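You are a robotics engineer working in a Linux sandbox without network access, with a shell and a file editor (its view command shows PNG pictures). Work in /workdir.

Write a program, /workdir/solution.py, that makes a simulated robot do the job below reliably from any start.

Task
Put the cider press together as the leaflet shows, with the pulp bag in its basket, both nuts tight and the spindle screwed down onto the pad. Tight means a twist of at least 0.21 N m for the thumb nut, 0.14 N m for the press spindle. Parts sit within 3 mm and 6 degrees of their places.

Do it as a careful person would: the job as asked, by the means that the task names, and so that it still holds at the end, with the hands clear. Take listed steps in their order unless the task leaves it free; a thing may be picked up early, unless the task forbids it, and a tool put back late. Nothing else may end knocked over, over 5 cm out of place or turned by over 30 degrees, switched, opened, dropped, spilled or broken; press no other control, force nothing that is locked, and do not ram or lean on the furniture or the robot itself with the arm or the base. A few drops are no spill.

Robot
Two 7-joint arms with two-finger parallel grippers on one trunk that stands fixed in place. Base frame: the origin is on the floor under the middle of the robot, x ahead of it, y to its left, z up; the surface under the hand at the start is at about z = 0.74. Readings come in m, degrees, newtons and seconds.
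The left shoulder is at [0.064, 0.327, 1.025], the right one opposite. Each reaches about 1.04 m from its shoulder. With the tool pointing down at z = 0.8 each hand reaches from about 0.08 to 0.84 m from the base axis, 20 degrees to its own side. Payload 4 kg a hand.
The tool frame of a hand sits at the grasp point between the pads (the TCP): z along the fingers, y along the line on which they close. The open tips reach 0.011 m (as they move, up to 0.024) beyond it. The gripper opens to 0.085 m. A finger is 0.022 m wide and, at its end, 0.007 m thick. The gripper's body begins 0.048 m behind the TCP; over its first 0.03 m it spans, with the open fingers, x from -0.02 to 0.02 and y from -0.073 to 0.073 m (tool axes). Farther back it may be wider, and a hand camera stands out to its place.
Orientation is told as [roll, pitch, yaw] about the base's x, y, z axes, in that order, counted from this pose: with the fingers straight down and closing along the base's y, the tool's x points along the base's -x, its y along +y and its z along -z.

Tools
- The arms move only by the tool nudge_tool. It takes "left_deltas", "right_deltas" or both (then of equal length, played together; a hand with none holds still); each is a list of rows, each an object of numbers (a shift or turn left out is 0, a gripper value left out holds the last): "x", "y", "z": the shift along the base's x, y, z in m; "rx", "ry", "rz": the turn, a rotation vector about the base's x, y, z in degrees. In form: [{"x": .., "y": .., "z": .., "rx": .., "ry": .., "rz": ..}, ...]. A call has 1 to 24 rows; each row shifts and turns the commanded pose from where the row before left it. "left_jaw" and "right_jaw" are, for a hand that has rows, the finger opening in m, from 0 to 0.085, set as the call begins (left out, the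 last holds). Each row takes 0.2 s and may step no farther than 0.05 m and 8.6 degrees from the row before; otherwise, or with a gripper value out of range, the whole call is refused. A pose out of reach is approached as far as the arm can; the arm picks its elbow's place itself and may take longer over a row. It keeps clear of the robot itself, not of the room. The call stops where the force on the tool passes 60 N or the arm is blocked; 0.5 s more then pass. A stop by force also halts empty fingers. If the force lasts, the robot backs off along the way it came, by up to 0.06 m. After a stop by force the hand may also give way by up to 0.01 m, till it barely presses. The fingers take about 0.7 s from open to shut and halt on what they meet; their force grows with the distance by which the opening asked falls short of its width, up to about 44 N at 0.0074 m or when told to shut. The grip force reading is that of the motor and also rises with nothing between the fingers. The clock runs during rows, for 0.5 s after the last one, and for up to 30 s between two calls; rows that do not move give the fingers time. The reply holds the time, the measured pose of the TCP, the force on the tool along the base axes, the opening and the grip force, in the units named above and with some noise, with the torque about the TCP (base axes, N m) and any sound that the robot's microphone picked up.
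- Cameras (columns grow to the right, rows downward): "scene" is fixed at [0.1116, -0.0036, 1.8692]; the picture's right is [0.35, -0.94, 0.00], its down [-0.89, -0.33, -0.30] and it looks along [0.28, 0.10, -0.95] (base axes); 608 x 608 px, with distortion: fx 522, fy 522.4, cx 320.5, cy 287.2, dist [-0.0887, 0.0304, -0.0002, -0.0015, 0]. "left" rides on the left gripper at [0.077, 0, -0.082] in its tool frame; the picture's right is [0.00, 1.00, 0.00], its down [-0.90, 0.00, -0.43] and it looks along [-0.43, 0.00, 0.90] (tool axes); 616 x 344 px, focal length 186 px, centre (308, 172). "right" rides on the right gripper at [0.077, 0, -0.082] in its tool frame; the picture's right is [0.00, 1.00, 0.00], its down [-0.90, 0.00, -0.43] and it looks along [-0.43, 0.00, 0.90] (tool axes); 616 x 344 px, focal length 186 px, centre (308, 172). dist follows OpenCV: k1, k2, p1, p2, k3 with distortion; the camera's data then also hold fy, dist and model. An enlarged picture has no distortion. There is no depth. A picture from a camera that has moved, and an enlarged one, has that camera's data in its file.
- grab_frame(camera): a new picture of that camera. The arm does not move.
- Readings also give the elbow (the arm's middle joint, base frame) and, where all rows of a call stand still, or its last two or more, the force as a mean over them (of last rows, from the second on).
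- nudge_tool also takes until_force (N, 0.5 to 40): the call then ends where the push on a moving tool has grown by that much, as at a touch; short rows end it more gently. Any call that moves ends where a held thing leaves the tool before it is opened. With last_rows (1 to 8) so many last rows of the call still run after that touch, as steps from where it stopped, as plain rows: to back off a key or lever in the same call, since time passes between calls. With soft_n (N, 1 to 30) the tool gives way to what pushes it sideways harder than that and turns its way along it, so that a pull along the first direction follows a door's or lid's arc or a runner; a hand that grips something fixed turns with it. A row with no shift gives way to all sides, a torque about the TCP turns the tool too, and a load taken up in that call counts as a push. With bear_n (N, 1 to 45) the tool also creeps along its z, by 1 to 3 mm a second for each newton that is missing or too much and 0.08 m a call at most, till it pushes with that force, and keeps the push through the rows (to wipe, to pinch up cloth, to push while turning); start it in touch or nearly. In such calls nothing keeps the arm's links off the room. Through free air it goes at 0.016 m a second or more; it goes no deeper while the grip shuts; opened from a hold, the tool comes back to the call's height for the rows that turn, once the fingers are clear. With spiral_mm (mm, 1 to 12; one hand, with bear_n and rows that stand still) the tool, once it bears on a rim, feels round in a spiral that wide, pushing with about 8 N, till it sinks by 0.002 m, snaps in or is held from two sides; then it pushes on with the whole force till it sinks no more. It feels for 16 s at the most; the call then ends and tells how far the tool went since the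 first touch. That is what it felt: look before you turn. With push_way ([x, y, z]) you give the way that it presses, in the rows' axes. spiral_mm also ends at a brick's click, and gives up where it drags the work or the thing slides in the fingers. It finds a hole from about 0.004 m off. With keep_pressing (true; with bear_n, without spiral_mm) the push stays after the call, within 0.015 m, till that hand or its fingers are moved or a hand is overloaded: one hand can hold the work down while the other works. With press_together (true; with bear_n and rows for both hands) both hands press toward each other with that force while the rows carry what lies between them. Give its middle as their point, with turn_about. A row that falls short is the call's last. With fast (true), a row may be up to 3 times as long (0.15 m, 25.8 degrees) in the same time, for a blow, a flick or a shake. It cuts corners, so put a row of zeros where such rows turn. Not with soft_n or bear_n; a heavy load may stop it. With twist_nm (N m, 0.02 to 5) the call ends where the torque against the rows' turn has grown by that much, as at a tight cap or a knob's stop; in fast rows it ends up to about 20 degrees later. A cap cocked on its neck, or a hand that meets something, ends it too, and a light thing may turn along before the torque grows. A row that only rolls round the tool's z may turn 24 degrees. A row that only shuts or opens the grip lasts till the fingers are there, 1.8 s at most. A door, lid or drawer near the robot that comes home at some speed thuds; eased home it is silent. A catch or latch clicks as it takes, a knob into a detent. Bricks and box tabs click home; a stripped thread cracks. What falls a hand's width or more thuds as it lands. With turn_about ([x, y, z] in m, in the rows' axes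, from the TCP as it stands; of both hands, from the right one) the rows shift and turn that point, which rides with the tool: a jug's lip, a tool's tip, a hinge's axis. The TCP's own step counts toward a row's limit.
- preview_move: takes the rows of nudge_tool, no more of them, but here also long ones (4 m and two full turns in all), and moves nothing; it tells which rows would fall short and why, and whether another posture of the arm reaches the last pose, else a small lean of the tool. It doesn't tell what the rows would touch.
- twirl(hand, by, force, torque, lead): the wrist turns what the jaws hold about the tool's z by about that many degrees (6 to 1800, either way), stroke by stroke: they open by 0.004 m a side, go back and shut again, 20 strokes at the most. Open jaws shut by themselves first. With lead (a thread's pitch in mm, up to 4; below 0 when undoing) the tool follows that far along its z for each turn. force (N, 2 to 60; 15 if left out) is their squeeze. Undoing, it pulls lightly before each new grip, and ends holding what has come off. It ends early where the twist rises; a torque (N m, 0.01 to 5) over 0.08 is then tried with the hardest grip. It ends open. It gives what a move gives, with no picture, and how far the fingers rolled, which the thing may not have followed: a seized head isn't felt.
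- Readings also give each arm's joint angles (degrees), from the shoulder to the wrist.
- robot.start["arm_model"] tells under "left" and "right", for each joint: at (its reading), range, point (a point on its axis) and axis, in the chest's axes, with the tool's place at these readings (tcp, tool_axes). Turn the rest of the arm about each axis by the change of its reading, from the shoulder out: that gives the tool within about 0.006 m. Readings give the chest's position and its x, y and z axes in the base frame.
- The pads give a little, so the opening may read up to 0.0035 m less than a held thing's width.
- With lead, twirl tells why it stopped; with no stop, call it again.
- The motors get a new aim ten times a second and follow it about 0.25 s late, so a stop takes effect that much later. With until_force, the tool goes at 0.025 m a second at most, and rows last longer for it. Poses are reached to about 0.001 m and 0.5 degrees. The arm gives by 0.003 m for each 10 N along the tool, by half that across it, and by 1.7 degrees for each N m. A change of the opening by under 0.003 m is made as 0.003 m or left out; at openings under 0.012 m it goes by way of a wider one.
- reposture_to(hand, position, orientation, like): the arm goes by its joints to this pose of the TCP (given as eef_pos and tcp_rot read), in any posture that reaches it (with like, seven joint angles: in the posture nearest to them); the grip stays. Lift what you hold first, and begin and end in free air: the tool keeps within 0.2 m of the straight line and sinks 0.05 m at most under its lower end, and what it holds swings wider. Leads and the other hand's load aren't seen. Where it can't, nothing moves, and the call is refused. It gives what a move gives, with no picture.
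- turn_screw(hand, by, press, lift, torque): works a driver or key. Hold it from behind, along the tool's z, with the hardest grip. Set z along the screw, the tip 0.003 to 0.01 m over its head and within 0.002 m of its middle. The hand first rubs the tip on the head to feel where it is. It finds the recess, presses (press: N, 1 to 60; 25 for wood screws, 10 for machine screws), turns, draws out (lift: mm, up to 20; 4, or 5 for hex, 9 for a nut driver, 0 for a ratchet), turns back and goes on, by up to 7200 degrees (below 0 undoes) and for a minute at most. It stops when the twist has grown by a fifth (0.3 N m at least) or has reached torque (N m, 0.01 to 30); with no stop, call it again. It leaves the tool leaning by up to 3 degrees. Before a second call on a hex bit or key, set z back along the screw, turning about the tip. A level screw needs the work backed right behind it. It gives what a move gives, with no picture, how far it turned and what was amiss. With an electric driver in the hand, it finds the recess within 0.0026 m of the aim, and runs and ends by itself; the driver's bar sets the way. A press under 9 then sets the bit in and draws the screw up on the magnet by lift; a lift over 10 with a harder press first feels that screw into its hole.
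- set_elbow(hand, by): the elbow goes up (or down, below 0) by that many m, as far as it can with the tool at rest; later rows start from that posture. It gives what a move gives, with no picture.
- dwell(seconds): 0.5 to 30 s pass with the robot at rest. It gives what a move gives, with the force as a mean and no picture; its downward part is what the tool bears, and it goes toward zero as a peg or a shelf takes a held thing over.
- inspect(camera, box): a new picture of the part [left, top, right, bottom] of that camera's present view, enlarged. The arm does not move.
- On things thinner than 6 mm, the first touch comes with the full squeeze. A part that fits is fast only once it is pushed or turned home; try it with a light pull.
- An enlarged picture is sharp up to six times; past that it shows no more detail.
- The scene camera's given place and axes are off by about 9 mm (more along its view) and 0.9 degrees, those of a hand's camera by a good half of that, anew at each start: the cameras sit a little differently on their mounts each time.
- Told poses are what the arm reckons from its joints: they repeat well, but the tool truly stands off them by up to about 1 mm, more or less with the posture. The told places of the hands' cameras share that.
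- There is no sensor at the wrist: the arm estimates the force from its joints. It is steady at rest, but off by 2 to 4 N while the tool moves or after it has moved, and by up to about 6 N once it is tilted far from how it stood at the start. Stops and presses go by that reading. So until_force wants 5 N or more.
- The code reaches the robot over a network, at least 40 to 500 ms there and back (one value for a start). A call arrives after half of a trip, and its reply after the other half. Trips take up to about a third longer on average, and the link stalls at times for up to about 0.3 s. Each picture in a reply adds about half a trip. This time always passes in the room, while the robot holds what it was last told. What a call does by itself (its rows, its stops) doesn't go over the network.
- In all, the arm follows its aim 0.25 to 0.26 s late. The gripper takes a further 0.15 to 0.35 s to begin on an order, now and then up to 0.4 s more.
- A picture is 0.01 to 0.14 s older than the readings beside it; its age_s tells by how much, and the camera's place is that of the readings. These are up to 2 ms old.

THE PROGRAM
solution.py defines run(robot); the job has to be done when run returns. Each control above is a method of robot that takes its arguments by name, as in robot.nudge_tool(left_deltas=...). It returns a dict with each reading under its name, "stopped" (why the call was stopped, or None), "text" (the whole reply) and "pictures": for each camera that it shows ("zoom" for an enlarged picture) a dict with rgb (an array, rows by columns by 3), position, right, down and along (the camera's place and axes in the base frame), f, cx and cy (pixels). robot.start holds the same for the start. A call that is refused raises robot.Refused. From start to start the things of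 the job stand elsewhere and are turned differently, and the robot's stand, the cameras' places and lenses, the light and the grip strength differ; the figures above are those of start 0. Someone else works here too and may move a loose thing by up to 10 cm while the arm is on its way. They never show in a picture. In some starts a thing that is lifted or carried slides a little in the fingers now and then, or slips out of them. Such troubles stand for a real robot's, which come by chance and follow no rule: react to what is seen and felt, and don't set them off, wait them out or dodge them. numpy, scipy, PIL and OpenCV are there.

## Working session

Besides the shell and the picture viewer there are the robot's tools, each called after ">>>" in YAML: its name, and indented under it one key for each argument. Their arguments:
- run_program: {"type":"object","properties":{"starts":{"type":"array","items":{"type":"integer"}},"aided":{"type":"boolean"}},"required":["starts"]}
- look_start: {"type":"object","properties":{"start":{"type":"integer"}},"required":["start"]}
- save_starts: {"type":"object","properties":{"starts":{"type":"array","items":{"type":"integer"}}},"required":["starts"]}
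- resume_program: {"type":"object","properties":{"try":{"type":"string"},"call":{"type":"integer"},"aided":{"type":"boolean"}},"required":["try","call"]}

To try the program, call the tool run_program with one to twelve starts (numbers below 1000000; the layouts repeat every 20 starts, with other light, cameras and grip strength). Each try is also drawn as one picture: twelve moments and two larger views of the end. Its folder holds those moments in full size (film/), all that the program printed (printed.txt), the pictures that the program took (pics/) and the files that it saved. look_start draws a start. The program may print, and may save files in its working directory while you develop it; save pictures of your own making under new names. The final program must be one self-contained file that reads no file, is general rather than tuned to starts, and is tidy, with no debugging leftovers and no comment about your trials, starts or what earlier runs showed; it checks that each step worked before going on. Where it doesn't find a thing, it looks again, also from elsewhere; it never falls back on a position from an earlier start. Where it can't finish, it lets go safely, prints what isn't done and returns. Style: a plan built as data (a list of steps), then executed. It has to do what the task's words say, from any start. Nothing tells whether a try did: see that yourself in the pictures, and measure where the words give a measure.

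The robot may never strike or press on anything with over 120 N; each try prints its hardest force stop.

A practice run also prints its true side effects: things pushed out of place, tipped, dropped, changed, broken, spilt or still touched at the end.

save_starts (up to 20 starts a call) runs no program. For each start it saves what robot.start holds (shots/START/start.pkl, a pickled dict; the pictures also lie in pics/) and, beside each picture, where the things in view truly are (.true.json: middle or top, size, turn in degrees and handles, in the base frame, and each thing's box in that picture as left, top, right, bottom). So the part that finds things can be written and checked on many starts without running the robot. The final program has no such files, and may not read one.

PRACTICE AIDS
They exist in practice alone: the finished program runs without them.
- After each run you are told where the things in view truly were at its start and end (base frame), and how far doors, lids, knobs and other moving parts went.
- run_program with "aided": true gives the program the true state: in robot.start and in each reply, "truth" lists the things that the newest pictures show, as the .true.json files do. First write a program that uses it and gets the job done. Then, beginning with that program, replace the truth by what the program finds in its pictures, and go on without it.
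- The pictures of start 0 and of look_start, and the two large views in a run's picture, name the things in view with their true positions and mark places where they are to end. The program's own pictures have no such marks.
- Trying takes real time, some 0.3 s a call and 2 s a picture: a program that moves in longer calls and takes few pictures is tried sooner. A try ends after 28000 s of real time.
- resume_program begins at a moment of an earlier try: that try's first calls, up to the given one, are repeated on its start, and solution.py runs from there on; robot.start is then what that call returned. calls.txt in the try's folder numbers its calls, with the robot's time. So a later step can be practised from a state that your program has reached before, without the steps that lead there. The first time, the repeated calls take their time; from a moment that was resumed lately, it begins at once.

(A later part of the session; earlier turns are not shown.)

View /workdir/tmp/o.png

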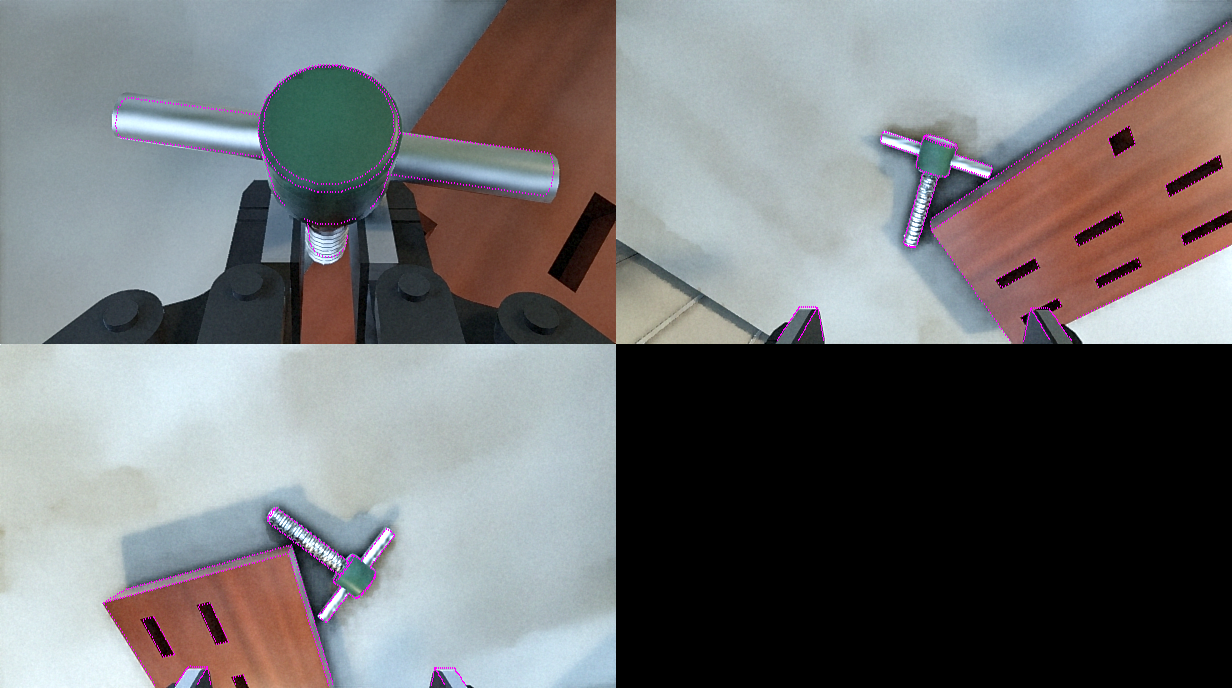

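```bash
cd /workdir && wc -l src/* && cat src/a_geom.py src/b_parts.py
```

```text
  167 src/a_geom.py
  271 src/b_parts.py
  228 src/c_view.py
  263 src/d_find.py
  333 src/e_arm.py
  597 src/f_work.py
   43 src/g_plan.py
   11 src/z_main.py
 1913 total
"""Puts the cider press together with two arms and their hand cameras.

Every part has a mesh. The hand cameras are calibrated against the finger pads and the press base, the parts are
found by their paint and edges, and each pose is refined by laying the mesh's outline on the pictures. PLAN, at the
end of the file, lists the steps. Each step checks its result by sight or touch, and after a setback the robot
looks again and repeats it. Poses are 4 x 4 matrices in the base frame; units are m and degrees unless mm are named.
"""
import contextlib
import copy
import dataclasses
import functools
import itertools
import math

import cv2
import numpy as np
from scipy.ndimage import maximum_filter1d
from scipy.spatial.transform import Rotation

# ---------------------------------------------------------------- geometry

TABLE = 0.74
FLOORS = (TABLE, TABLE + 0.027)         # the table and the top of the rack
UP = np.array([0.0, 0.0, 1.0])
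TOOL_DOWN = np.diag([-1.0, 1.0, -1.0])


def turn(vector):
    """Rotation matrix of a rotation vector in degrees."""
    return Rotation.from_rotvec(np.asarray(vector, float), degrees=True).as_matrix()


def rotvec(matrix):
    return Rotation.from_matrix(matrix).as_rotvec(degrees=True)


def wrap(angle, period=360.0):
    """The angle brought within half a period of zero."""
    return (angle + period / 2) % period - period / 2


def unit(vector):
    return vector / np.linalg.norm(vector, axis=-1, keepdims=True).clip(1e-12)


def frame(position=(0, 0, 0), rotation=None, yaw=0.0):
    """A pose as a 4 x 4 matrix."""
    pose = np.eye(4)
    pose[:3, :3] = turn([0, 0, yaw]) @ (np.eye(3) if rotation is None else rotation)
    pose[:3, 3] = position
    return pose


def inverse(pose):
    return frame(-pose[:3, :3].T @ pose[:3, 3], pose[:3, :3].T)


def apply(pose, points):
    """Points of a pose's own frame, told in the frame that the pose is in."""
    return np.asarray(points, float) @ pose[:3, :3].T + pose[:3, 3]


def shifted(pose, shift):
    return frame(pose[:3, 3] + shift, pose[:3, :3])


def raised(pose, height):
    return shifted(pose, UP * height)


def at_height(pose, z):
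    return raised(pose, z - pose[2, 3])


def yaw_of(pose):
    """Heading of the pose's y axis, counted from the base's y."""
    return math.degrees(math.atan2(-pose[0, 1], pose[1, 1]))


def lean_of(pose):
    """Angle between the pose's z axis and the vertical line."""
    return math.degrees(math.acos(min(1.0, abs(pose[2, 2]))))


def level(pose):
    """Whether a pose is upright or upside down."""
    return abs(pose[2, 2]) > 0.9


def upright(pose):
    return pose[2, 2] > 0.9


def apart(a, b):
    """Level distance between two poses."""
    return float(np.linalg.norm(a[:2, 3] - b[:2, 3]))


def lathe(profile, sides=32, at=(0, 0), flats=False):
    """Faces of a turned shape; the profile (radius, z in mm) runs anticlockwise."""
    angles = np.arange(sides + 1) * 2 * math.pi / sides
    grow = 1 / math.cos(math.pi / sides) if flats else 1.0
    rings = [np.c_[at[0] + grow * r * np.cos(angles), at[1] + grow * r * np.sin(angles),
                   np.full(sides + 1, z)] / 1000 for r, z in profile]
    return [np.array([a[k], a[k + 1], b[k + 1], b[k]])
            for a, b in zip(rings, rings[1:]) for k in range(sides)]


def rod(radius, low, high, sides=20, at=(0, 0)):
    return lathe([(0, low), (radius, low), (radius, high), (0, high)], sides, at)


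def prism(outline, low, high):
    """Faces of an upright prism on a convex anticlockwise outline (mm)."""
    bottom, top = (np.c_[np.array(outline, float), np.full(len(outline), z)] / 1000 for z in (low, high))
    walls = [np.array([bottom[k - 1], bottom[k], top[k], top[k - 1]]) for k in range(len(outline))]
    return walls + [top, bottom[::-1]]


def box(x, y, z):
    return prism([(x[0], y[0]), (x[1], y[0]), (x[1], y[1]), (x[0], y[1])], *z)


def moved(faces, pose):
    return [apply(pose, face) for face in faces]


class Shape:
    """A mesh: its triangles hide things, its creases and outlines are matched to pictures.

    Blank faces hide things but have no edges of their own; lines are edges that are only drawn on it.
    """

    def __init__(self, faces, blank=(), lines=(), behind_fingers=True):
        self.behind_fingers = behind_fingers
        edges, triangles = {}, []
        for face, traced in [(f, True) for f in faces] + [(f, False) for f in blank]:
            normal = np.cross(face - face[0], np.roll(face, -1, 0) - face[0]).sum(0)
            if np.linalg.norm(normal) < 1e-10:
                continue
            triangles += [face[[0, k, k + 1]] for k in range(1, len(face) - 1)]
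            keys = [tuple(np.rint(p * 1e5).astype(int)) for p in face]
            for a, b in zip(keys, keys[1:] + keys[:1]):
                if traced and a != b:
                    edges.setdefault((min(a, b), max(a, b)), []).append(unit(normal))
        self.triangles = np.array(triangles)
        ends = [np.array(key) / 1e5 for key in edges] + [np.array(line) for line, _ in lines]
        normals = [(n[0], n[-1]) for n in edges.values()] + [(n, n) for _, n in lines]
        self.ends = np.array(ends).reshape(-1, 2, 3)
        self.normals = np.array(normals, float).reshape(-1, 2, 3)
        self.crease = (self.normals[:, 0] * self.normals[:, 1]).sum(1) < 0.8
        self.crease |= np.array([len(n) == 1 for n in edges.values()] + [True] * len(lines), bool)
        points = self.triangles.reshape(-1, 3)
        self.low, self.high = points.min(0), points.max(0)

    def dots(self, spacing):
        """Points all over the surface."""
        count = math.ceil(np.linalg.norm(self.triangles - np.roll(self.triangles, 1, 1), axis=2).max() / spacing)
        shares = np.array([(a, b, count - a - b) for a in range(count + 1) for b in range(count + 1 - a)]) / count
        points = np.einsum("sk,tki->sti", shares, self.triangles).reshape(-1, 3)
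        points = np.concatenate([self.triangles.reshape(-1, 3), points])
        return points[np.unique(np.floor(points / spacing), axis=0, return_index=True)[1]]

    def corners(self):
        """The corners of the box round it."""
        return np.array(list(itertools.product(*zip(self.low, self.high))))

# ---------------------------------------------------------------- shapes of the parts (mm, z from the underside)

POST = 118.3                            # from the middle of the base to a post
RACK_SLOTS = [frame([x, y, 0.006]) for y in (-0.0225, 0.0225) for x in (-0.099, -0.033, 0.033, 0.099)]


def loop(points):
    """Lines drawn round a level outline."""
    points = np.asarray(points, float) / 1000
    return [((points[k - 1], points[k]), UP) for k in range(len(points))]


def circle(radius, z, at=(0, 0)):
    angles = np.radians(np.arange(0, 360, 15))
    return loop(np.c_[at[0] + radius * np.cos(angles), at[1] + radius * np.sin(angles), np.full(len(angles), z)])


def rectangle(x, y, z):
    return loop([(x[0], y[0], z), (x[1], y[0], z), (x[1], y[1], z), (x[0], y[1], z)])


def base_shape():
    """A round tray with an octagonal boss, a spout toward -y and two posts that end in studs."""
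    floor, rim, arm = 36, 50, 29
    wall = lathe([(89, floor), (92, rim), (88, rim), (84, floor)], 24)
    wall = [face for face in wall if not (face[:, 1].mean() < 0 and abs(face[:, 0].mean()) < 0.015)]
    faces = lathe([(44.5, 39), (43.2, 42), (0, 42)], 8, flats=True)
    blank = wall + rod(89, floor - 6, floor, 24) + box((-15, 15), (-114, -85), (floor - 4, rim - 0.5))
    lines = [(ends, normal) for ends, normal in circle(92, rim) + circle(88, rim) if ends[0][1] + ends[1][1] > -0.172]
    for side in (-1, 1):
        faces += lathe([(7, arm), (7, 157), (4, 157), (4, 181), (3, 182), (0, 182)], 16, (side * POST, 0))
        blank += box(sorted((side * 85, side * 134)), (-15, 15), (arm - 8, arm))
        lines += rectangle((side * 96, side * 134), (-15, 15), arm)[1:]
        lines += loop([(side * 14.5, -92, rim), (side * 14.5, -114, rim)])[1:]
    return Shape(faces, blank, lines)


def ring_shape():
    lines = [(apply(frame(yaw=22.5 + 45 * k), ends), normal)
             for k in range(8) for ends, normal in rectangle((48, 60), (-18, 18), 24)]
    return Shape(lathe([(45.5, 0), (62.5, 0), (62.5, 24), (45.5, 24), (45.5, 0)], 8, flats=True), lines=lines)


def pockets_shape():
    pocket = box((49, 59), (-17, 17), (0, 24))
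    return Shape([face for k in range(8) for face in moved(pocket, frame(yaw=22.5 + 45 * k))])


def hoop_shape():
    outside = lathe([(65.5, 0), (62.5, 6), (62.5, 21), (49.6, 21), (49.6, 18)], 8, flats=True)
    return Shape(outside, lathe([(49.6, 18), (59.5, 18), (59.5, 6), (65.5, 0)], 8, flats=True))


def stave_shape():
    sections = [(15.65, 3.65, 0), (16.5, 4.5, 1.3), (16.5, 4.5, 90.7), (15.65, 3.65, 92)]
    rings = [np.array([(-x, -y, z), (x, -y, z), (x, y, z), (-x, y, z)]) / 1000 for x, y, z in sections]
    walls = [np.array([a[k - 1], a[k], b[k], b[k - 1]]) for a, b in zip(rings, rings[1:]) for k in range(4)]
    return Shape(walls + [rings[-1], rings[0][::-1]])


def bag_shape():
    body, knot = lathe([(37.3, 0), (40.3, 8), (40.3, 54), (33.3, 63)], 24), lathe([(7, 71), (10.8, 88), (0, 88)], 16)
    return Shape(body + knot, lathe([(33.3, 63), (7, 63), (7, 71)], 24))


def plate_shape():
    return Shape(lathe([(16.8, 0), (45.5, 0), (46.5, 1), (46.5, 12), (25.2, 12), (25.2, 30.2), (16.8, 30.2),
                        (16.8, 0)]))


def pad_shape():
    return Shape(lathe([(0, 0), (16, 0), (16, 6.7), (22, 6.7), (22, 15.6), (0, 15.6)]), lines=circle(7.4, 15.6))


def beam_shape():
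    half = [(30, -17), (134, -12), (134, 12), (30, 17)]
    lines = circle(13, 16) + circle(6.3, 16) + circle(4.7, 16, (POST, 0)) + circle(4.7, 16, (-POST, 0))
    return Shape(prism(half + [(-x, -y) for x, y in half], 0, 16), lines=lines)


def nut_shape():
    return Shape(lathe([(4.4, 0), (8.6, 0), (8.6, 4.2), (14.7, 4.2), (14.7, 14), (4.4, 14), (4.4, 0)], 24))


def spindle_shape():
    screw = lathe([(0, 0), (4.8, 0), (5.8, 1), (5.8, 64), (12.3, 64), (12.3, 84), (11.3, 85), (0, 85)], 20)
    return Shape(screw + moved(rod(4, -40, 40, 14), frame([0, 0, 0.075], turn([0, 90, 0]))))


def studs_shape(xs, low, top):
    return Shape([face for x in xs for face in lathe([(4, low), (4, top - 1), (3, top), (0, top)], 16, (x, 0))])


def rack_shape():
    """A block with eight slots and a square hole."""
    lines = rectangle((-6.6, 6.6), (65.4, 78.6), 27)
    for slot in RACK_SLOTS:
        lines += [(apply(slot, ends), normal) for ends, normal in rectangle((-16.8, 16.8), (-4.8, 4.8), 21)]
    return Shape(box((-135.5, 135.5), (-47, 92), (0, 27)), lines=lines)


def leaflet_shape():
    """A sloping sheet, ruled into panels."""
    slope = frame(rotation=turn([0, -60, 0]))
    rules = [((8, y, 0), (272, y, 0)) for y in range(-200, 201, 100)]
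    rules += [((x, -200, 0), (x, 200, 0)) for x in range(96, 273, 88)]
    lines = [ends for ends, _ in rectangle((0, 320), (-210, 210), 0)[1:]] + list(np.array(rules) / 1000)
    strips = [box((x, x + 10), (-210, 210), (-1, 0))[4] for x in range(0, 320, 10)]
    return Shape([], moved(strips, slope), [(apply(slope, ends), slope[:3, 2]) for ends in lines])


def apple_shape(height):
    return Shape(lathe([(0, 0), (25, 3), (39, 22), (41, 42), (35, height - 17), (18, height - 4), (0, height)], 16))


# ---------------------------------------------------------------- shapes of a hand (mm, in the tool's frame)

def reach_of_tips(opening):
    """How far the finger tips stand beyond the TCP at this opening (both in m)."""
    return math.sqrt(0.0575 ** 2 - (opening / 2 - 0.0055) ** 2) - 0.0332


def mirrored(half_width, y, z):
    """Faces of a box on one finger and of its like on the other."""
    return [face for side in (-1, 1) for face in box((-half_width, half_width), sorted(side * np.array(y)), z)]


def pads_shape(opening):
    gap, tip = 500 * opening, 1000 * reach_of_tips(opening)
    return Shape(mirrored(11, (gap, gap + 7.2), (tip - 37.5, tip - 1.5)), behind_fingers=False)


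@functools.lru_cache(None)
def gripper_shape(opening):
    """The gripper as it hides things from its camera, a little larger than it is."""
    gap, tip = 500 * opening, 1000 * reach_of_tips(opening)
    return Shape([], box((-22, 22), (-40, 40), (-120, -48))
                 + mirrored(12, (gap - 0.7, gap + 8.5), (tip - 39, tip))
                 + mirrored(9, (gap + 6, gap + 16), (tip - 45, tip - 4))
                 + mirrored(21, (gap, gap + 22), (tip - 60, tip - 36))
                 + mirrored(21, (gap, 75), (-80, tip - 52)))


@functools.lru_cache(None)
def hand_dots(opening):
    """Points on the fingers' ends, and on the rest of the hand with its wrist and camera."""
    gap, tip = 500 * opening, 1000 * reach_of_tips(opening)
    ends = mirrored(11, (gap, gap + 7.5), (tip - 38, tip)) + mirrored(8, (gap + 7, gap + 13), (tip - 38, tip - 9))
    links = (mirrored(20, (gap, gap + 22), (tip - 55, tip - 38)) + mirrored(20, (gap, gap + 32), (tip - 70, tip - 47))
             + mirrored(20, (gap, 62 + gap / 4), (-95, tip - 70)))
    body = box((-21, 21), (-42, 42), (-78, -48)) + rod(46, -300, -78, 12) + box((40, 112), (-24, 24), (-125, -68))
    return Shape([], ends).dots(0.004), Shape([], body + links).dots(0.012)


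# ---------------------------------------------------------------- kinds of things

@dataclasses.dataclass
class Grip:
    """A way to take a thing between the fingers (mm, in the thing's frame)."""
    point: tuple
    across: np.ndarray                  # the line on which the fingers close
    width: float
    opening: float                      # on the way to it and from it
    depth: float                        # how far the fingers reach down past the point
    pitches: tuple = (0, 8, -8, 16, -16, 24, -24, 36, -36)


@dataclasses.dataclass(eq=False)
class Rest:
    """A way in which a thing may stand or lie, and how it is then taken."""
    pose: np.ndarray
    grips: list


@dataclasses.dataclass(eq=False)
class Kind:
    """A sort of thing: what it looks like, how it may lie on the table and how it is taken."""
    name: str
    shape: Shape
    period: float                       # the turn after which it looks the same; 0 if it is round
    cues: tuple                         # weights of paint and of edges in the search for it
    paint: tuple = None                 # hue, its spread and the saturation; None for dark grey
    painted: Shape = None               # the portion that has the paint, if it is not the whole
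    sought: Shape = None                # the portion by which it is sought, if it is not the whole
    sure: float = 0.5                   # the share of its outline that has to match the pictures
    vague: float = 8                    # how far off (mm) the first guess at its place may be
    grip: Grip = None                   # for when it is upright; None for what is never taken
    upsets: tuple = ()                  # its other rests, first that on its side
    play: tuple = (1.5, 0.3, 2, 0, 0, 0)    # how it may shift (mm) and turn (degrees) between the fingers

    def dots(self):
        return self.shape.dots(0.012)

    def rests(self):
        return [Rest(np.eye(4), [self.grip]), *self.upsets]

    def rest_at(self, pose):
        """The rest that a pose is nearest to."""
        up = pose[2, :3]
        return min(self.rests, key=lambda rest: abs(rest.pose[2, 2] - up[2]) - abs(rest.pose[2, :2] @ up[:2]) / 2)

    def turns(self):
        """The turns about its axis that leave it the same."""
        return [frame(yaw=yaw) for yaw in np.arange(0, 360, self.period or 15)]


X_AXIS, Y_AXIS, Z_AXIS = np.eye(3)
FLAT = turn([0, 0, 22.5]) @ X_AXIS      # the direction of an octagon's first flat
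ON_SIDE, OVER = turn([90, 0, 0]), turn([0, 180, 0])
SLANTS = (45, -45, 52, -52, 38, -38, 58, -58)
GREEN = (148, 42, 0.26)
LOOSE = (1, 0.5, 2, 1, 2, 0.5)


def turning_grips(point, width, opening, depth):
    """A slanting grip, with which a thing can be given a quarter turn, and a straight one to carry it elsewhere."""
    return [Grip(point, X_AXIS, width, opening, depth, pitches) for pitches in (SLANTS, Grip.pitches)]


def disc_upsets(low, high, width, opening):
    """A disc whose rim lies between these heights: on its side, and upside down."""
    by_rim = turning_grips((0, 0, (low + high) / 2), width, opening, 9.5)
    by_faces = Grip((0, 0, high / 2), Z_AXIS, high, high + 12, 5)
    return [Rest(frame([0, high / 2000, width / 2000], ON_SIDE), [*by_rim, by_faces]),
            Rest(frame(UP * high / 1000, OVER), by_rim)]


def stave_upset(roll, across, width, height):
    """A stave that lies on one of its long sides."""
    grips = [Grip((0, 0, 70), across, width, width + 15, 8, SLANTS)]
    grips += [Grip((0, 0, z), across, width, width + gap, 8) for gap in (15, 8) for z in (46, 78, 14)]
    return Rest(frame([0, 0.046, height / 2000], ON_SIDE @ turn([0, 0, roll])), grips)


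def spindle_upset():
    """A spindle that lies on its tip and its head; it is taken by the screw or by the bar."""
    grips = [Grip((0, 0, 35), X_AXIS, 11.6, 24, 10, SLANTS)]
    grips += [Grip((0, 0, z), X_AXIS, 11.6, 22, 10) for z in (48, 30, 14)]
    grips += [Grip((x, 0, 75), Z_AXIS, 8, 20, 10) for x in (28, -28)]
    return Rest(frame([0, 0.074, 0.0056], turn([84.1, 0, 0])), grips)


BASE = Kind("press base", base_shape(), 360, cues=(0.75, 0.75), paint=GREEN, sure=0.4)
RACK = Kind("rack", rack_shape(), 360, cues=(0.7, 0.7), paint=(10, 15, 0.35))
LEAFLET = Kind("leaflet", leaflet_shape(), 360, cues=(0, 1.7), sought=Shape(box((0, 5), (-210, 210), (0, 4))), sure=0.3)
APPLE = Kind("apple", apple_shape(130), 0, cues=(1.5, 0), paint=(28, 30, 0.5), sought=apple_shape(80))
RING = Kind("pocket ring", ring_shape(), 45, cues=(2, 1), painted=pockets_shape(), sure=0.38,
            grip=Grip(54 * FLAT + 24 * UP, FLAT, 17, 32, 15.5), play=LOOSE)
STAVE = Kind("stave", stave_shape(), 180, cues=(0.8, 0.8), paint=(38, 12, 0.35),
             grip=Grip((0, 0, 92), Y_AXIS, 9, 22, 28), play=(0, 0.3, 2, 0, 0, 0),
             upsets=[stave_upset(0, X_AXIS, 33, 9), stave_upset(90, Y_AXIS, 9, 33)])
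HOOP = Kind("top hoop", hoop_shape(), 45, cues=(0, 2), grip=Grip(56 * FLAT + 21 * UP, FLAT, 13, 28, 11), play=LOOSE)
BAG = Kind("pulp bag", bag_shape(), 0, cues=(1, 1), paint=(39, 12, 0.16), vague=28,
           grip=Grip((0, 0, 88), Y_AXIS, 20, 38, 20),
           upsets=[Rest(frame([0, 0.044, 0.041], ON_SIDE), turning_grips((0, 0, 80), 20, 38, 12))])
PLATE = Kind("pressing plate", plate_shape(), 0, cues=(0.67, 0.67), paint=(28, 9, 0.33),
             grip=Grip((0, 0, 30), Y_AXIS, 50, 62, 15.5),
             upsets=[Rest(frame([0, 0.015, 0.0465], ON_SIDE), turning_grips((0, 0, 24), 50, 62, 10)),
                     Rest(frame([0, 0, 0.0302], OVER), turning_grips((31.6, 0, 0), 29.7, 40, 10))])
PAD = Kind("pressure pad", pad_shape(), 0, cues=(0.62, 0.62), paint=GREEN,
           grip=Grip((0, 0, 16), Y_AXIS, 44, 58, 7.5), upsets=disc_upsets(6.7, 15.6, 44, 58))
BEAM = Kind("cross beam", beam_shape(), 180, cues=(0.67, 0.67), paint=GREEN,
            grip=Grip((0, 0, 16), Y_AXIS, 34, 50, 14), play=LOOSE)
NUT = Kind("thumb nut", nut_shape(), 0, cues=(0.52, 0.52), paint=(50, 12, 0.6), sure=0.45,
           grip=Grip((0, 0, 14), Y_AXIS, 28.6, 44, 12), upsets=disc_upsets(4.2, 14, 28.6, 44))
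SPINDLE = Kind("spindle", spindle_shape(), 180, cues=(1, 1), paint=GREEN, painted=Shape(rod(12.3, 64, 85)),
               grip=Grip((0, 0, 85), turn([0, 0, 29]) @ Y_AXIS, 24.6, 42, 17), play=(1, 0.5, 2, 1, 2, 3),
               upsets=[spindle_upset()])
```

```bash
cd /workdir && cat src/c_view.py src/d_find.py
```

```text
# ---------------------------------------------------------------- pictures

MOUNT = frame([0.077, 0, -0.081], unit(np.array([[0, 1, 0], [-0.9026, 0, -0.4304], [-0.4304, 0, 0.9026]])).T)
FOCAL, FULL_VIEW = 185.5, np.array([616, 344])


class View:
    """A picture of a hand camera; mount corrects that camera's told place and is shared by all its views."""

    def __init__(self, picture, mount, opening, load=()):
        self.rgb = picture["rgb"]
        self.f, self.centre = picture["f"], np.array([picture["cx"], picture["cy"]]) - 0.5
        axes = np.array([picture["right"], picture["down"], picture["along"]]).T
        self.told = frame(picture["position"], Rotation.from_matrix(axes).as_matrix())
        self.tool = self.told @ inverse(MOUNT)
        self.mount, self.opening = mount, opening
        self.hand = [(gripper_shape(round(opening, 3)), self.tool)]
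        self.hand += [(shape, self.tool @ hold) for shape, hold in load]
        self.size = np.array(self.rgb.shape[1::-1])
        light = np.log(cv2.GaussianBlur(self.rgb.astype(np.float32), (0, 0), 0.9) + 14)
        grey = light.mean(2, keepdims=True)
        channels = np.concatenate([grey, 1.6 * (light - grey)], 2)
        self.channels = channels - np.median(channels[grey[..., 0] >= np.median(grey)], 0)
        self.slopes = [[cv2.Sobel(channels, cv2.CV_32F, dx, 1 - dx, ksize=3, scale=1 / 8) for dx in (1, 0)]]
        self.grain = float(np.median(np.linalg.norm(self.slopes[0][0][::3, ::3], axis=2)))

    @property
    def pose(self):
        return self.told @ self.mount

    def shared_with(self, other):
        """This view with only the edges that another has too: those of what rides with the hand."""
        view = copy.copy(self)
        view.slopes = self.slopes + other.slopes
        return view

    def free(self, solids, z):
        """A mask of the pixels at which neither the hand nor these solids hide a level."""
        mask = np.ones(self.rgb.shape[:2], np.uint8)
        triangles = np.concatenate([apply(pose, shape.triangles) for shape, pose in [*self.hand, *solids]])
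        pixels, depth = self.project(triangles[triangles[..., 2].min(1) > z])
        for corners in pixels[(depth > 0.005).all(1)]:
            cv2.fillConvexPoly(mask, np.rint(corners).astype(np.int32), 0)
        return mask

    def project(self, points):
        """Pixels and depths of points."""
        local = apply(inverse(self.pose), points)
        depth = local[..., 2]
        return local[..., :2] / depth.clip(1e-3)[..., None] * self.f + self.centre, depth

    def inside(self, pixels, margin=3):
        return ((pixels >= margin) & (pixels <= self.size - 1 - margin)).all(-1)

    def contrast(self, pixels, normals, steps):
        """Strength of the picture's edges across the normals, at steps (px) along them."""
        tangents = normals[:, ::-1] * [1, -1]
        rows = [np.float32((pixels + side * tangents)[:, None] + normals[:, None] * steps[None, :, None])
                for side in (-1.5, 0, 1.5)]
        totals = [sum(cv2.remap(slopes[axis], where, None, cv2.INTER_LINEAR) * normals[:, None, None, axis]
                      for where in rows for axis in (0, 1)) for slopes in self.slopes]
        return np.linalg.norm(totals, axis=3).min(0) / 3

    def hidden(self, points, triangles):
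        """Which points lie behind one of the triangles."""
        camera = self.pose[:3, 3]
        a, b, c = (triangles[:, k] - camera for k in range(3))
        volume = (np.cross(a, b) * c).sum(1)
        pixels, depth = self.project(triangles)
        off = ((pixels < 0).all(1) | (pixels > self.size).all(1)).any(1) & (depth > 0).all(1)
        keep = (volume < -1e-13) & ~off & (depth > 0).any(1)
        a, b, c, volume = a[keep], b[keep], c[keep], volume[keep, None]
        rays = (points - camera).astype(np.float32)
        u, v, w = (rays @ (np.cross(p, q) / volume).T.astype(np.float32) for p, q in ((b, c), (c, a), (a, b)))
        beyond = 1 + 0.0008 / np.linalg.norm(rays, axis=1, keepdims=True)
        return ((u >= 0) & (v >= 0) & (w >= 0) & (u + v + w > beyond)).any(1)

    def outline(self, shape, pose, blockers=(), most=500):
        """Points on the shape's edges that this picture shows, and their directions (shape's frame)."""
        camera = apply(inverse(pose), self.pose[:3, 3])
        facing = np.einsum("eki,ei->ek", shape.normals, camera - shape.ends.mean(1)) > 0
        ends = shape.ends[(shape.crease & facing.any(1)) | (facing[:, 0] != facing[:, 1])]
        pixels, depth = self.project(apply(pose, ends))
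        lengths = np.linalg.norm(np.diff(pixels.clip(-200, self.size + 200), axis=1)[:, 0], axis=1)
        lengths *= (depth > 0.02).all(1)
        if lengths.sum() < 10:
            return np.zeros((0, 3)), np.zeros((0, 3))
        total = np.cumsum(lengths)
        marks = np.arange(1.0, total[-1], max(2.0, total[-1] / (2 * most)))
        index = np.searchsorted(total, marks)
        along = ends[index, 1] - ends[index, 0]
        points = ends[index, 1] - along * ((total[index] - marks) / lengths[index])[:, None]
        seen = self.inside(self.project(apply(pose, points))[0])
        points, along = points[seen], along[seen]
        solids = [(shape, pose), *blockers]
        if shape.behind_fingers:
            solids += [(s, p) for s, p in self.hand if s is not shape]
        seen = ~self.hidden(apply(pose, points), np.concatenate([apply(p, s.triangles) for s, p in solids]))
        return points[seen], unit(along[seen])


class Trace:
    """The edges that a picture has across a shape's outline.

    by_pose and by_mount tell how many pixels each point of the outline moves for a mm or a degree.
    """

    def __init__(self, view, outline, pose, axes, reach):
        points, along = apply(pose, outline[0]), outline[1] @ pose[:3, :3].T
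        camera = view.pose
        self.pixels, depth = view.project(points)
        normals = unit(view.project(points + 1e-4 * along)[0] - self.pixels)[:, ::-1] * [1, -1]
        local = apply(inverse(camera), points)
        pull = np.c_[normals, -(normals * local[:, :2]).sum(1) / depth] * (view.f / depth)[:, None]
        world = pull @ camera[:3, :3].T
        moments = np.radians(np.cross(points - axes[:3, 3], world))
        self.by_pose = np.c_[world @ axes[:3, :3] / 1000, moments @ axes[:3, :3]]
        self.by_mount = -np.c_[pull / 1000, np.radians(np.cross(local, pull))]
        self.steps = np.arange(-reach - 1, reach + 2.0)
        strength = view.contrast(self.pixels, normals, self.steps)
        left, middle, right = strength[:, :-2], strength[:, 1:-1], strength[:, 2:]
        floor = 0.008 + 2.5 * view.grain
        self.peaks = ((middle > left) & (middle >= right)) * middle ** 2 / (middle ** 2 + floor ** 2)
        self.places = self.steps[1:-1] + (0.5 * (right - left) / (2 * middle - left - right).clip(1e-9)).clip(-0.5, 0.5)

    def nearest(self, width):
        """Offset of the likeliest edge at each point, and how well it matches."""
        match = self.peaks * np.exp(-0.5 * (self.places / width) ** 2)
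        rows, best = np.arange(len(match)), match.argmax(1)
        return self.places[rows, best], match[rows, best]

    def votes(self, moves, width):
        """How well the edges match after each of these small moves."""
        span = self.peaks.shape[1]
        offsets = np.arange(span) - span // 2
        spread = np.zeros_like(self.peaks)
        for shift in range(-math.ceil(2 * width), math.ceil(2 * width) + 1):
            gap = np.roll(self.places, shift, 1) - offsets
            spread = np.maximum(spread, np.roll(self.peaks, shift, 1) * np.exp(-0.5 * (gap / width) ** 2))
        index = np.rint(self.by_pose @ moves.T).astype(int).clip(-(span // 2), span // 2) + span // 2
        return np.take_along_axis(spread, index, 1).sum(0)


def nudged(pose, axes, move):
    """The pose after a shift (mm) along these axes and a turn (degrees) about them."""
    return axes @ frame(move[:3] / 1000, turn(move[3:])) @ inverse(axes) @ pose


def sweep(shape, pose, views, span, axes=None, blockers=()):
    """The pose within the span (mm, degrees) whose outline lies on most edges."""
    span = np.array(span, float)
    axes = frame(pose[:3, 3]) if axes is None else axes
    for _ in range(2):
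        outlines = [(v, v.outline(shape, pose, blockers, 250)) for v in views]
        outlines = [(v, o) for v, o in outlines if len(o[0])]
        if not outlines:
            break
        rates = np.abs(np.concatenate([Trace(v, o, pose, axes, 1).by_pose for v, o in outlines]))
        rates = np.percentile(rates, 85, axis=0)
        width = 1.5
        while np.prod(2 * np.ceil(span * rates / width) + 1) > 6000:
            width *= 1.15
        counts = np.ceil(span * rates / width).astype(int)
        grids = [np.linspace(-s, s, 2 * n + 1) if n else [0.0] for s, n in zip(span, counts)]
        moves = np.stack(np.meshgrid(*grids), -1).reshape(-1, 6)
        reach = math.ceil(np.linalg.norm(span * rates) + 2 * width)
        votes = sum(Trace(v, o, pose, axes, reach).votes(moves, 0.8 * width) for v, o in outlines)
        pose = nudged(pose, axes, moves[votes.argmax()])
        span = np.minimum(span, np.maximum(0.3 * span, 2 * span / counts.clip(1)))
    return pose


def fit(shape, pose, views, doubt, axes=None, blockers=(), pad_views=(), widths=(4, 3, 2, 1.5, 1.2, 1.2)):
    """Lay a shape's outline on the pictures' edges; gives its pose and the share of the outline that matches.

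    doubt holds how far each shift (mm) and turn (degrees) is expected to be off. With pictures of the
    finger pads the views' common mount is corrected as well.
    """
    doubt = np.r_[doubt, np.array([3, 3, 3, 0.5, 0.5, 0.5]) * bool(pad_views)]
    axes = frame(pose[:3, 3]) if axes is None else axes
    pads = [(v, v.outline(pads_shape(v.opening), v.tool)) for v in pad_views]
    gone, share = np.zeros(12), 0.0
    for count, width in enumerate(widths):
        if count % 3 == 0:
            outlines = [(v, v.outline(shape, pose, blockers)) for v in views]
        traces = [Trace(v, o, pose, axes, math.ceil(3 * width)) for v, o in outlines if len(o[0])]
        if sum(len(t.pixels) for t in traces) < 12:
            return pose, 0.0
        for view, outline in pads:
            traces.append(Trace(view, outline, view.tool, axes, math.ceil(3 * width)))
            traces[-1].by_pose *= 0
        offsets, matches = np.concatenate([t.nearest(width) for t in traces], 1)
        rates = np.concatenate([np.c_[t.by_pose, t.by_mount] for t in traces]) * doubt
        weighted = rates.T * (matches / (4 * width ** 2))
        step = np.linalg.solve(weighted @ rates + np.eye(12), weighted @ offsets - gone)
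        gone += step
        pose, share = nudged(pose, axes, (step * doubt)[:6]), float(matches.mean())
        if pad_views:
            views[0].mount[:] = views[0].mount @ nudged(np.eye(4), np.eye(4), (step * doubt)[6:])
    return pose, share


def mount_by_pads(views):
    """Shift the camera's mount so that the finger pads, at several openings, are seen where they are."""
    found = []
    for view, depth in itertools.product(views, range(-20, 21, 4)):
        shape, axes = pads_shape(view.opening), frame(view.tool[:3, 3], view.pose[:3, :3])
        seen = sweep(shape, shifted(view.tool, axes[:3, 2] * depth / 1000), [view], (18, 18, 3, 0, 0, 0), axes)
        change = inverse(view.tool) @ fit(shape, seen, [view], (2, 2, 2, 0.5, 0.5, 0.5), axes)[0]
        shares = [fit(pads_shape(v.opening), v.tool @ change, [v], (0.3, 0.3, 0.3, 0, 0, 0), widths=(1.5, 1.2))[1]
                  for v in views]
        found.append((sum(shares), change[:3, 3]))
    views[0].mount[:3, 3] -= max(found, key=lambda guess: guess[0])[1] @ MOUNT[:3, :3]


def mount_by_turns(views, poses):
    """Turn the camera's mount about the TCP till a thing's poses, seen from several sides, agree; gives that pose."""
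    rates, places = [], []
    for view, pose in zip(views, poses):
        ray = pose[:3, 3] + 0.05 * UP - view.pose[:3, 3]
        moves = np.radians(np.cross(view.tool[:3, :3].T[:2], pose[:3, 3] + 0.05 * UP - view.tool[:3, 3]))
        rates.append(np.c_[np.eye(2), -(moves - np.outer(moves[:, 2] / ray[2], ray))[:, :2].T])
        places.append(pose[:2, 3])
    rates = np.concatenate([*rates, np.eye(4)[2:] * 0.0005])
    x, y, *tilt = np.linalg.lstsq(rates, np.concatenate([*places, [0, 0]]), rcond=None)[0]
    views[0].mount[:] = inverse(MOUNT) @ frame(rotation=turn([*tilt, 0])) @ MOUNT @ views[0].mount
    return frame([x, y, TABLE], poses[0][:3, :3])

# ---------------------------------------------------------------- finding things

class Grid:
    """A plan of a piece of the table; rows run along x, columns along y."""

    def __init__(self, low, high, cell):
        self.low, self.cell = np.array(low, float), cell
        self.size = tuple(np.rint((np.array(high) - self.low) / cell).astype(int) + 1)

    @classmethod
    def about(cls, pose, radius):
        return cls(pose[:2, 3] - radius, pose[:2, 3] + radius, 0.003)

    def points(self, z):
        x, y = np.indices(self.size) * self.cell + self.low[:, None, None]
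        return np.stack([x, y, np.full(self.size, z)], -1)

    def relief(self, solids):
        """The greatest height of these posed shapes over each cell; 0 where there is none."""
        heights = np.zeros(self.size, np.float32)
        triangles = np.concatenate([apply(pose, shape.triangles) for shape, pose in solids])
        corners = np.rint((triangles[..., :2] - self.low)[..., ::-1] / self.cell * 16).astype(np.int32)
        tops = triangles[..., 2].max(1)
        for k in np.argsort(tops):
            cv2.fillConvexPoly(heights, corners[k], float(tops[k]), shift=4)
        return heights

    def read(self, plan, points):
        index = np.rint((points[..., :2] - self.low) / self.cell).astype(int).clip(0, np.array(self.size) - 1)
        return plan[index[..., 0], index[..., 1]]


def grown(plan, cells):
    """A plan in which each cell has the greatest value that lies within so many cells of it."""
    return cv2.dilate(plan, cv2.getStructuringElement(cv2.MORPH_ELLIPSE, (2 * cells + 1,) * 2))


def likeness(channels, paint):
    """How much each pixel looks like this paint."""
    grey, red, green, blue = np.moveaxis(channels, -1, 0)
    a, b = (red - (green + blue) / 2) / 1.6, 0.866 * (green - blue) / 1.6
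    saturation = np.hypot(a, b)
    if paint is None:
        return np.exp(-(saturation / 0.3) ** 2) * (-grey / 1.5).clip(0, 1)
    hue, spread, least = paint
    return np.exp(-(wrap(np.degrees(np.arctan2(b, a)) - hue) / spread) ** 4) * (2 * saturation / least - 1).clip(0, 1)


def grain_of(plan, floor):
    """The direction of the edges in a plan, as two layers that are near 0 where there are none."""
    dx, dy = (cv2.Sobel(plan, cv2.CV_32F, d, 1 - d, scale=1 / 8).reshape(*plan.shape[:2], -1) for d in (1, 0))
    strength = (dx ** 2 + dy ** 2).sum(2) + floor ** 2
    return np.stack([(dx ** 2 - dy ** 2).sum(2) / strength, (2 * dx * dy).sum(2) / strength], -1)


def plan_of(views, grid, z, paint, solids):
    """Paint and edges of what the views show on a level, averaged over the views."""
    points = grid.points(z)
    total, count = np.zeros((*grid.size, 3), np.float32), np.zeros(grid.size, np.float32)
    for view in views:
        pixels, depth = view.project(points)
        seen = view.inside(pixels, 4) & (depth > 0.02)
        seen &= cv2.remap(view.free(solids, z), pixels.astype(np.float32), None, cv2.INTER_NEAREST) > 0
        plan = cv2.remap(view.channels, pixels.astype(np.float32), None, cv2.INTER_LINEAR)
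        weight = seen * (view.pose[2, 3] - z) ** 2 / ((points - view.pose[:3, 3]) ** 2).sum(2)
        total += np.dstack([likeness(plan, paint), grain_of(plan, 0.1)]) * weight[..., None]
        count += weight
    return total / count.clip(0.05)[..., None]


@functools.lru_cache(None)
def stencils(kind, rest, cell):
    """The height at which a kind is sought, and for each turn its pose and the stencil of its paint and edges."""
    mark = kind.sought or kind.shape
    radius = np.linalg.norm(apply(rest.pose, mark.triangles)[..., :2], axis=2).max()
    half = (math.ceil(radius / cell) + 5) * cell
    fine = Grid((-half - cell / 3,) * 2, (half + cell / 3,) * 2, cell / 3)
    period = kind.period if level(rest.pose) else 360
    yaws = np.linspace(0, period, math.ceil(math.radians(period) * radius / 0.012) or 1, endpoint=False)
    found, height = [], 0.0
    for yaw in yaws[np.abs(wrap(yaws)) < 40] if kind is LEAFLET else yaws:
        pose = frame(yaw=yaw) @ rest.pose
        heights = fine.relief([(mark, pose)])
        height = float(np.median(heights[heights > 0]))
        inside, steps = (cv2.resize(np.float32(layer), None, fx=1 / 3, fy=1 / 3, interpolation=cv2.INTER_AREA)
                         for layer in (fine.relief([(kind.painted or mark, pose)]) > 0,
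                                       (heights > 0) + ((heights - height) / 0.01).clip(0, 1)))
        around = grown(inside, 4) - grown(inside, 1)
        edges = grain_of(steps, 0.25)
        sharp = edges - 0.7 * cv2.GaussianBlur(edges, (0, 0), 2)
        found.append((pose, np.dstack([inside / inside.sum() - around / around.sum(), sharp / (sharp * edges).sum()])))
    return height, found


def guesses(kind, rest, floor, views, grid, solids):
    """The few poses on a floor at which the views look most like a thing that rests in this way, with their scores."""
    relief = grid.relief(solids).clip(TABLE) if solids else np.full(grid.size, TABLE)
    free = grown(np.uint8(relief > floor + 0.005 * (floor > TABLE) + 0.002), 1) == 0
    if kind is LEAFLET:
        free &= grid.points(0)[..., 0] > 0.55
    height, turns = stencils(kind, rest, grid.cell)
    plan = plan_of(views, grid, floor + height, kind.paint, solids) * free[..., None]
    plan *= np.float32(kind.cues)[[0, 1, 1]]
    best, which = np.zeros(grid.size, np.float32), np.zeros(grid.size, int)
    for index, (_, stencil) in enumerate(turns):
        score = free * sum(cv2.filter2D(plan[..., k], -1, stencil[..., k], borderType=cv2.BORDER_CONSTANT)
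                           for k in range(3))
        which[score > best] = index
        best = np.maximum(best, score)
    spacing = 0.07 if kind in (LEAFLET, APPLE) else 0.025
    for _ in range(8 if kind is LEAFLET else 5):
        row, column = map(int, np.unravel_index(best.argmax(), grid.size))
        if best[row, column] > 0.45:
            for yaw in (0,) if level(rest.pose) else (0, 180):
                place = frame([*(grid.low + np.array([row, column]) * grid.cell), floor], yaw=yaw)
                yield float(best[row, column]), place @ turns[which[row, column]][0]
        cv2.circle(best, (column, row), round(spacing / grid.cell), 0, -1)


def middle_of(kind, pose):
    """The point halfway up a thing's axis."""
    return apply(pose, kind.shape.corners().mean(0) * UP)


def floor_under(kind, pose):
    """The table, or the top of the rack for a thing that is higher up."""
    lowest = apply(pose, kind.dots)[:, 2].min()
    return min(FLOORS, key=lambda floor: abs(floor - lowest))


def heading_of(pose):
    """The yaw of a thing that lies on its side."""
    return math.degrees(math.atan2(pose[0, 2], -pose[1, 2]))


def lying(kind, pose):
    """The pose in which a thing lies flat on its side, with the place and heading of a given pose."""
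    rest = frame(UP * floor_under(kind, pose), yaw=heading_of(pose)) @ kind.rest_at(pose).pose
    return shifted(rest, (middle_of(kind, pose) - middle_of(kind, rest)) * [1, 1, 0])


def refine(kind, pose, views, blockers, span):
    """Correct a resting thing's pose; gives it and the share of its outline that matches."""
    spin = {0: 0, 45: 1}.get(kind.period, 0.5) if level(pose) else 0.5 if kind.period else 2
    axes, before = frame(middle_of(kind, pose)), pose
    pose = sweep(kind.shape, pose, views, (span, 40 if kind is LEAFLET else span, 0, 0, 0, span * spin), axes, blockers)
    if level(pose):
        fits = [fit(kind.shape, start, views, (3, 3, 0, 0, 0, 4 * spin), axes, blockers) for start in (before, pose)]
        return max(fits, key=lambda found: found[1])
    rest, widths = lying(kind, pose), (4, 3, 3, 2, 2, 1.5, 1.2, 1.2)
    axes = frame(middle_of(kind, rest), yaw=heading_of(pose))
    flat = fit(kind.shape, rest, views, (3, 3, 0, 0, 2 * kind.play[5], 4), axes, blockers, widths=widths)
    propped = fit(kind.shape, pose, views, (2, 2, 2, 3, 8, 3), axes, blockers, widths=widths)
    return propped if kind.period and propped[1] > 1.2 * flat[1] else flat


def tipped(kind, pose, views, blockers):
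    """The pose of a thing that may be lifted or tilted by what is under it; its share is marked down for that."""
    pose, share = fit(kind.shape, pose, views, (2, 2, 2, 3, 3, 0), None, blockers, widths=(8, 6, 4, 3, 2, 1.5, 1.2))
    return pose, share / 1.25 * (apply(pose, kind.dots)[:, 2].min() > TABLE - 0.001)


@dataclasses.dataclass(eq=False)
class Thing:
    """One thing on the table, as far as it is known."""
    kind: Kind
    pose: np.ndarray
    on: "Thing" = None                  # what it stands in or on, if not the table
    held: bool = False
    disturbed: bool = False             # whether it may have fallen over
    arm: "Arm" = None                   # the arm that held it last
    beds: tuple = ()                    # support and pose of where it was taken from and where it is going
    place: "Place" = None               # the place in the press that it has got


class Room:
    """Heights of what the arms must stay above, with margins from tight to vast."""
    grid = Grid((0, -0.85), (1.1, 0.85), 0.002)

    def __init__(self, solids, fence):
        self.tight = np.full(self.grid.size, TABLE + 0.19, np.float32)
        if solids:
            self.tight = self.grid.relief(solids).clip(TABLE)
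        self.tight[:, round((fence - self.grid.low[1]) / self.grid.cell):] = TABLE + 0.3
        self.near = grown(self.tight, 2)
        self.wide = cv2.dilate(self.tight, np.ones((19, 19)))
        self.vast = cv2.dilate(self.tight, np.ones((61, 61)))

    def gap(self, plan, pose, points):
        """The least height over a plan of these points, carried to a pose."""
        points = apply(pose, points)
        return float((points[:, 2] - self.grid.read(plan, points)).min())

    def least_height(self, pose, points):
        """The height of a pose at which these points are well clear."""
        return pose[2, 3] + 0.012 - self.gap(self.wide, pose, points)


class Scene:
    """What is known of the things on the table."""
    area = Grid((0.15, -0.7), (0.95, 0.75), 0.003)

    def __init__(self):
        self.things, self.rooms, self.surveyed = [], {}, False
        self.fence = 0.64               # the hands go no farther to the left, where there is a wall

    def of(self, kind):
        return [thing for thing in self.things if thing.kind is kind]

    def solids(self, *but):
        """Shapes and poses of all that stands about."""
        return [(t.kind.shape, t.pose) for t in self.things if not t.held and t not in but]

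    def room(self, *but):
        """The heights of these solids; till the table has been surveyed, one safe height."""
        solids = self.solids(*but) if self.surveyed else []
        key = b"".join(pose.round(3).tobytes() for _, pose in solids)
        if key not in self.rooms:
            self.rooms = dict(list(self.rooms.items())[-3:]) | {key: Room(solids, self.fence)}
        return self.rooms[key]

    def move(self, thing, pose):
        """Put a thing elsewhere, with all that it carries."""
        for other in self.things:
            if other.on is thing:
                self.move(other, pose @ inverse(thing.pose) @ other.pose)
        thing.pose = pose

    def supports(self, thing):
        """What a thing stands on, from the table upward, and last the thing itself."""
        return [*self.supports(thing.on), thing] if thing else []

    def carried_by(self, thing):
        return [t for other in self.things if other.on is thing for t in (other, *self.carried_by(other))]

    def search(self, kind, views, grid=area, but=(), expected=None, fallen=False):
        """The likeliest pose of a thing of this kind, or None; one that has fallen may rest in any way."""
        blockers, found = self.solids(*but), [] if expected is None else [(1.0, expected)]
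        for rest in kind.rests if fallen or kind is SPINDLE else kind.rests[:1]:
            for floor in FLOORS if fallen else FLOORS[:1]:
                found += guesses(kind, rest, floor, views, grid, blockers)
        if kind is APPLE:
            return found[0][1] if found else None
        fits = [(score, *refine(kind, pose, views, blockers, kind.vague)) for score, pose in found]
        if fallen and len(views) > 1:
            fits += [(score, *tipped(kind, pose, views, blockers)) for score, pose, _ in fits if level(pose)]
        known = [middle_of(kind, other.pose) for other in self.of(kind) if other not in but]
        fits = [(score * share ** 2, pose) for score, pose, share in fits
                if share > kind.sure and all(math.dist(middle_of(kind, pose)[:2], at[:2]) > 0.025 for at in known)]
        return max([(0.12, None), *fits], key=lambda found: found[0])[1]

    def add(self, kind, views):
        """Look for one more thing of this kind."""
        pose = self.search(kind, views)
        if pose is None:
            return False
        thing = Thing(kind, pose)
        self.things.append(thing)
        self.fence = max(self.fence, pose[1, 3] + 0.12 * bool(kind.grip))
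        if kind is RACK:
            self.things += [Thing(STAVE, pose @ slot, thing) for slot in RACK_SLOTS]
        return True
```

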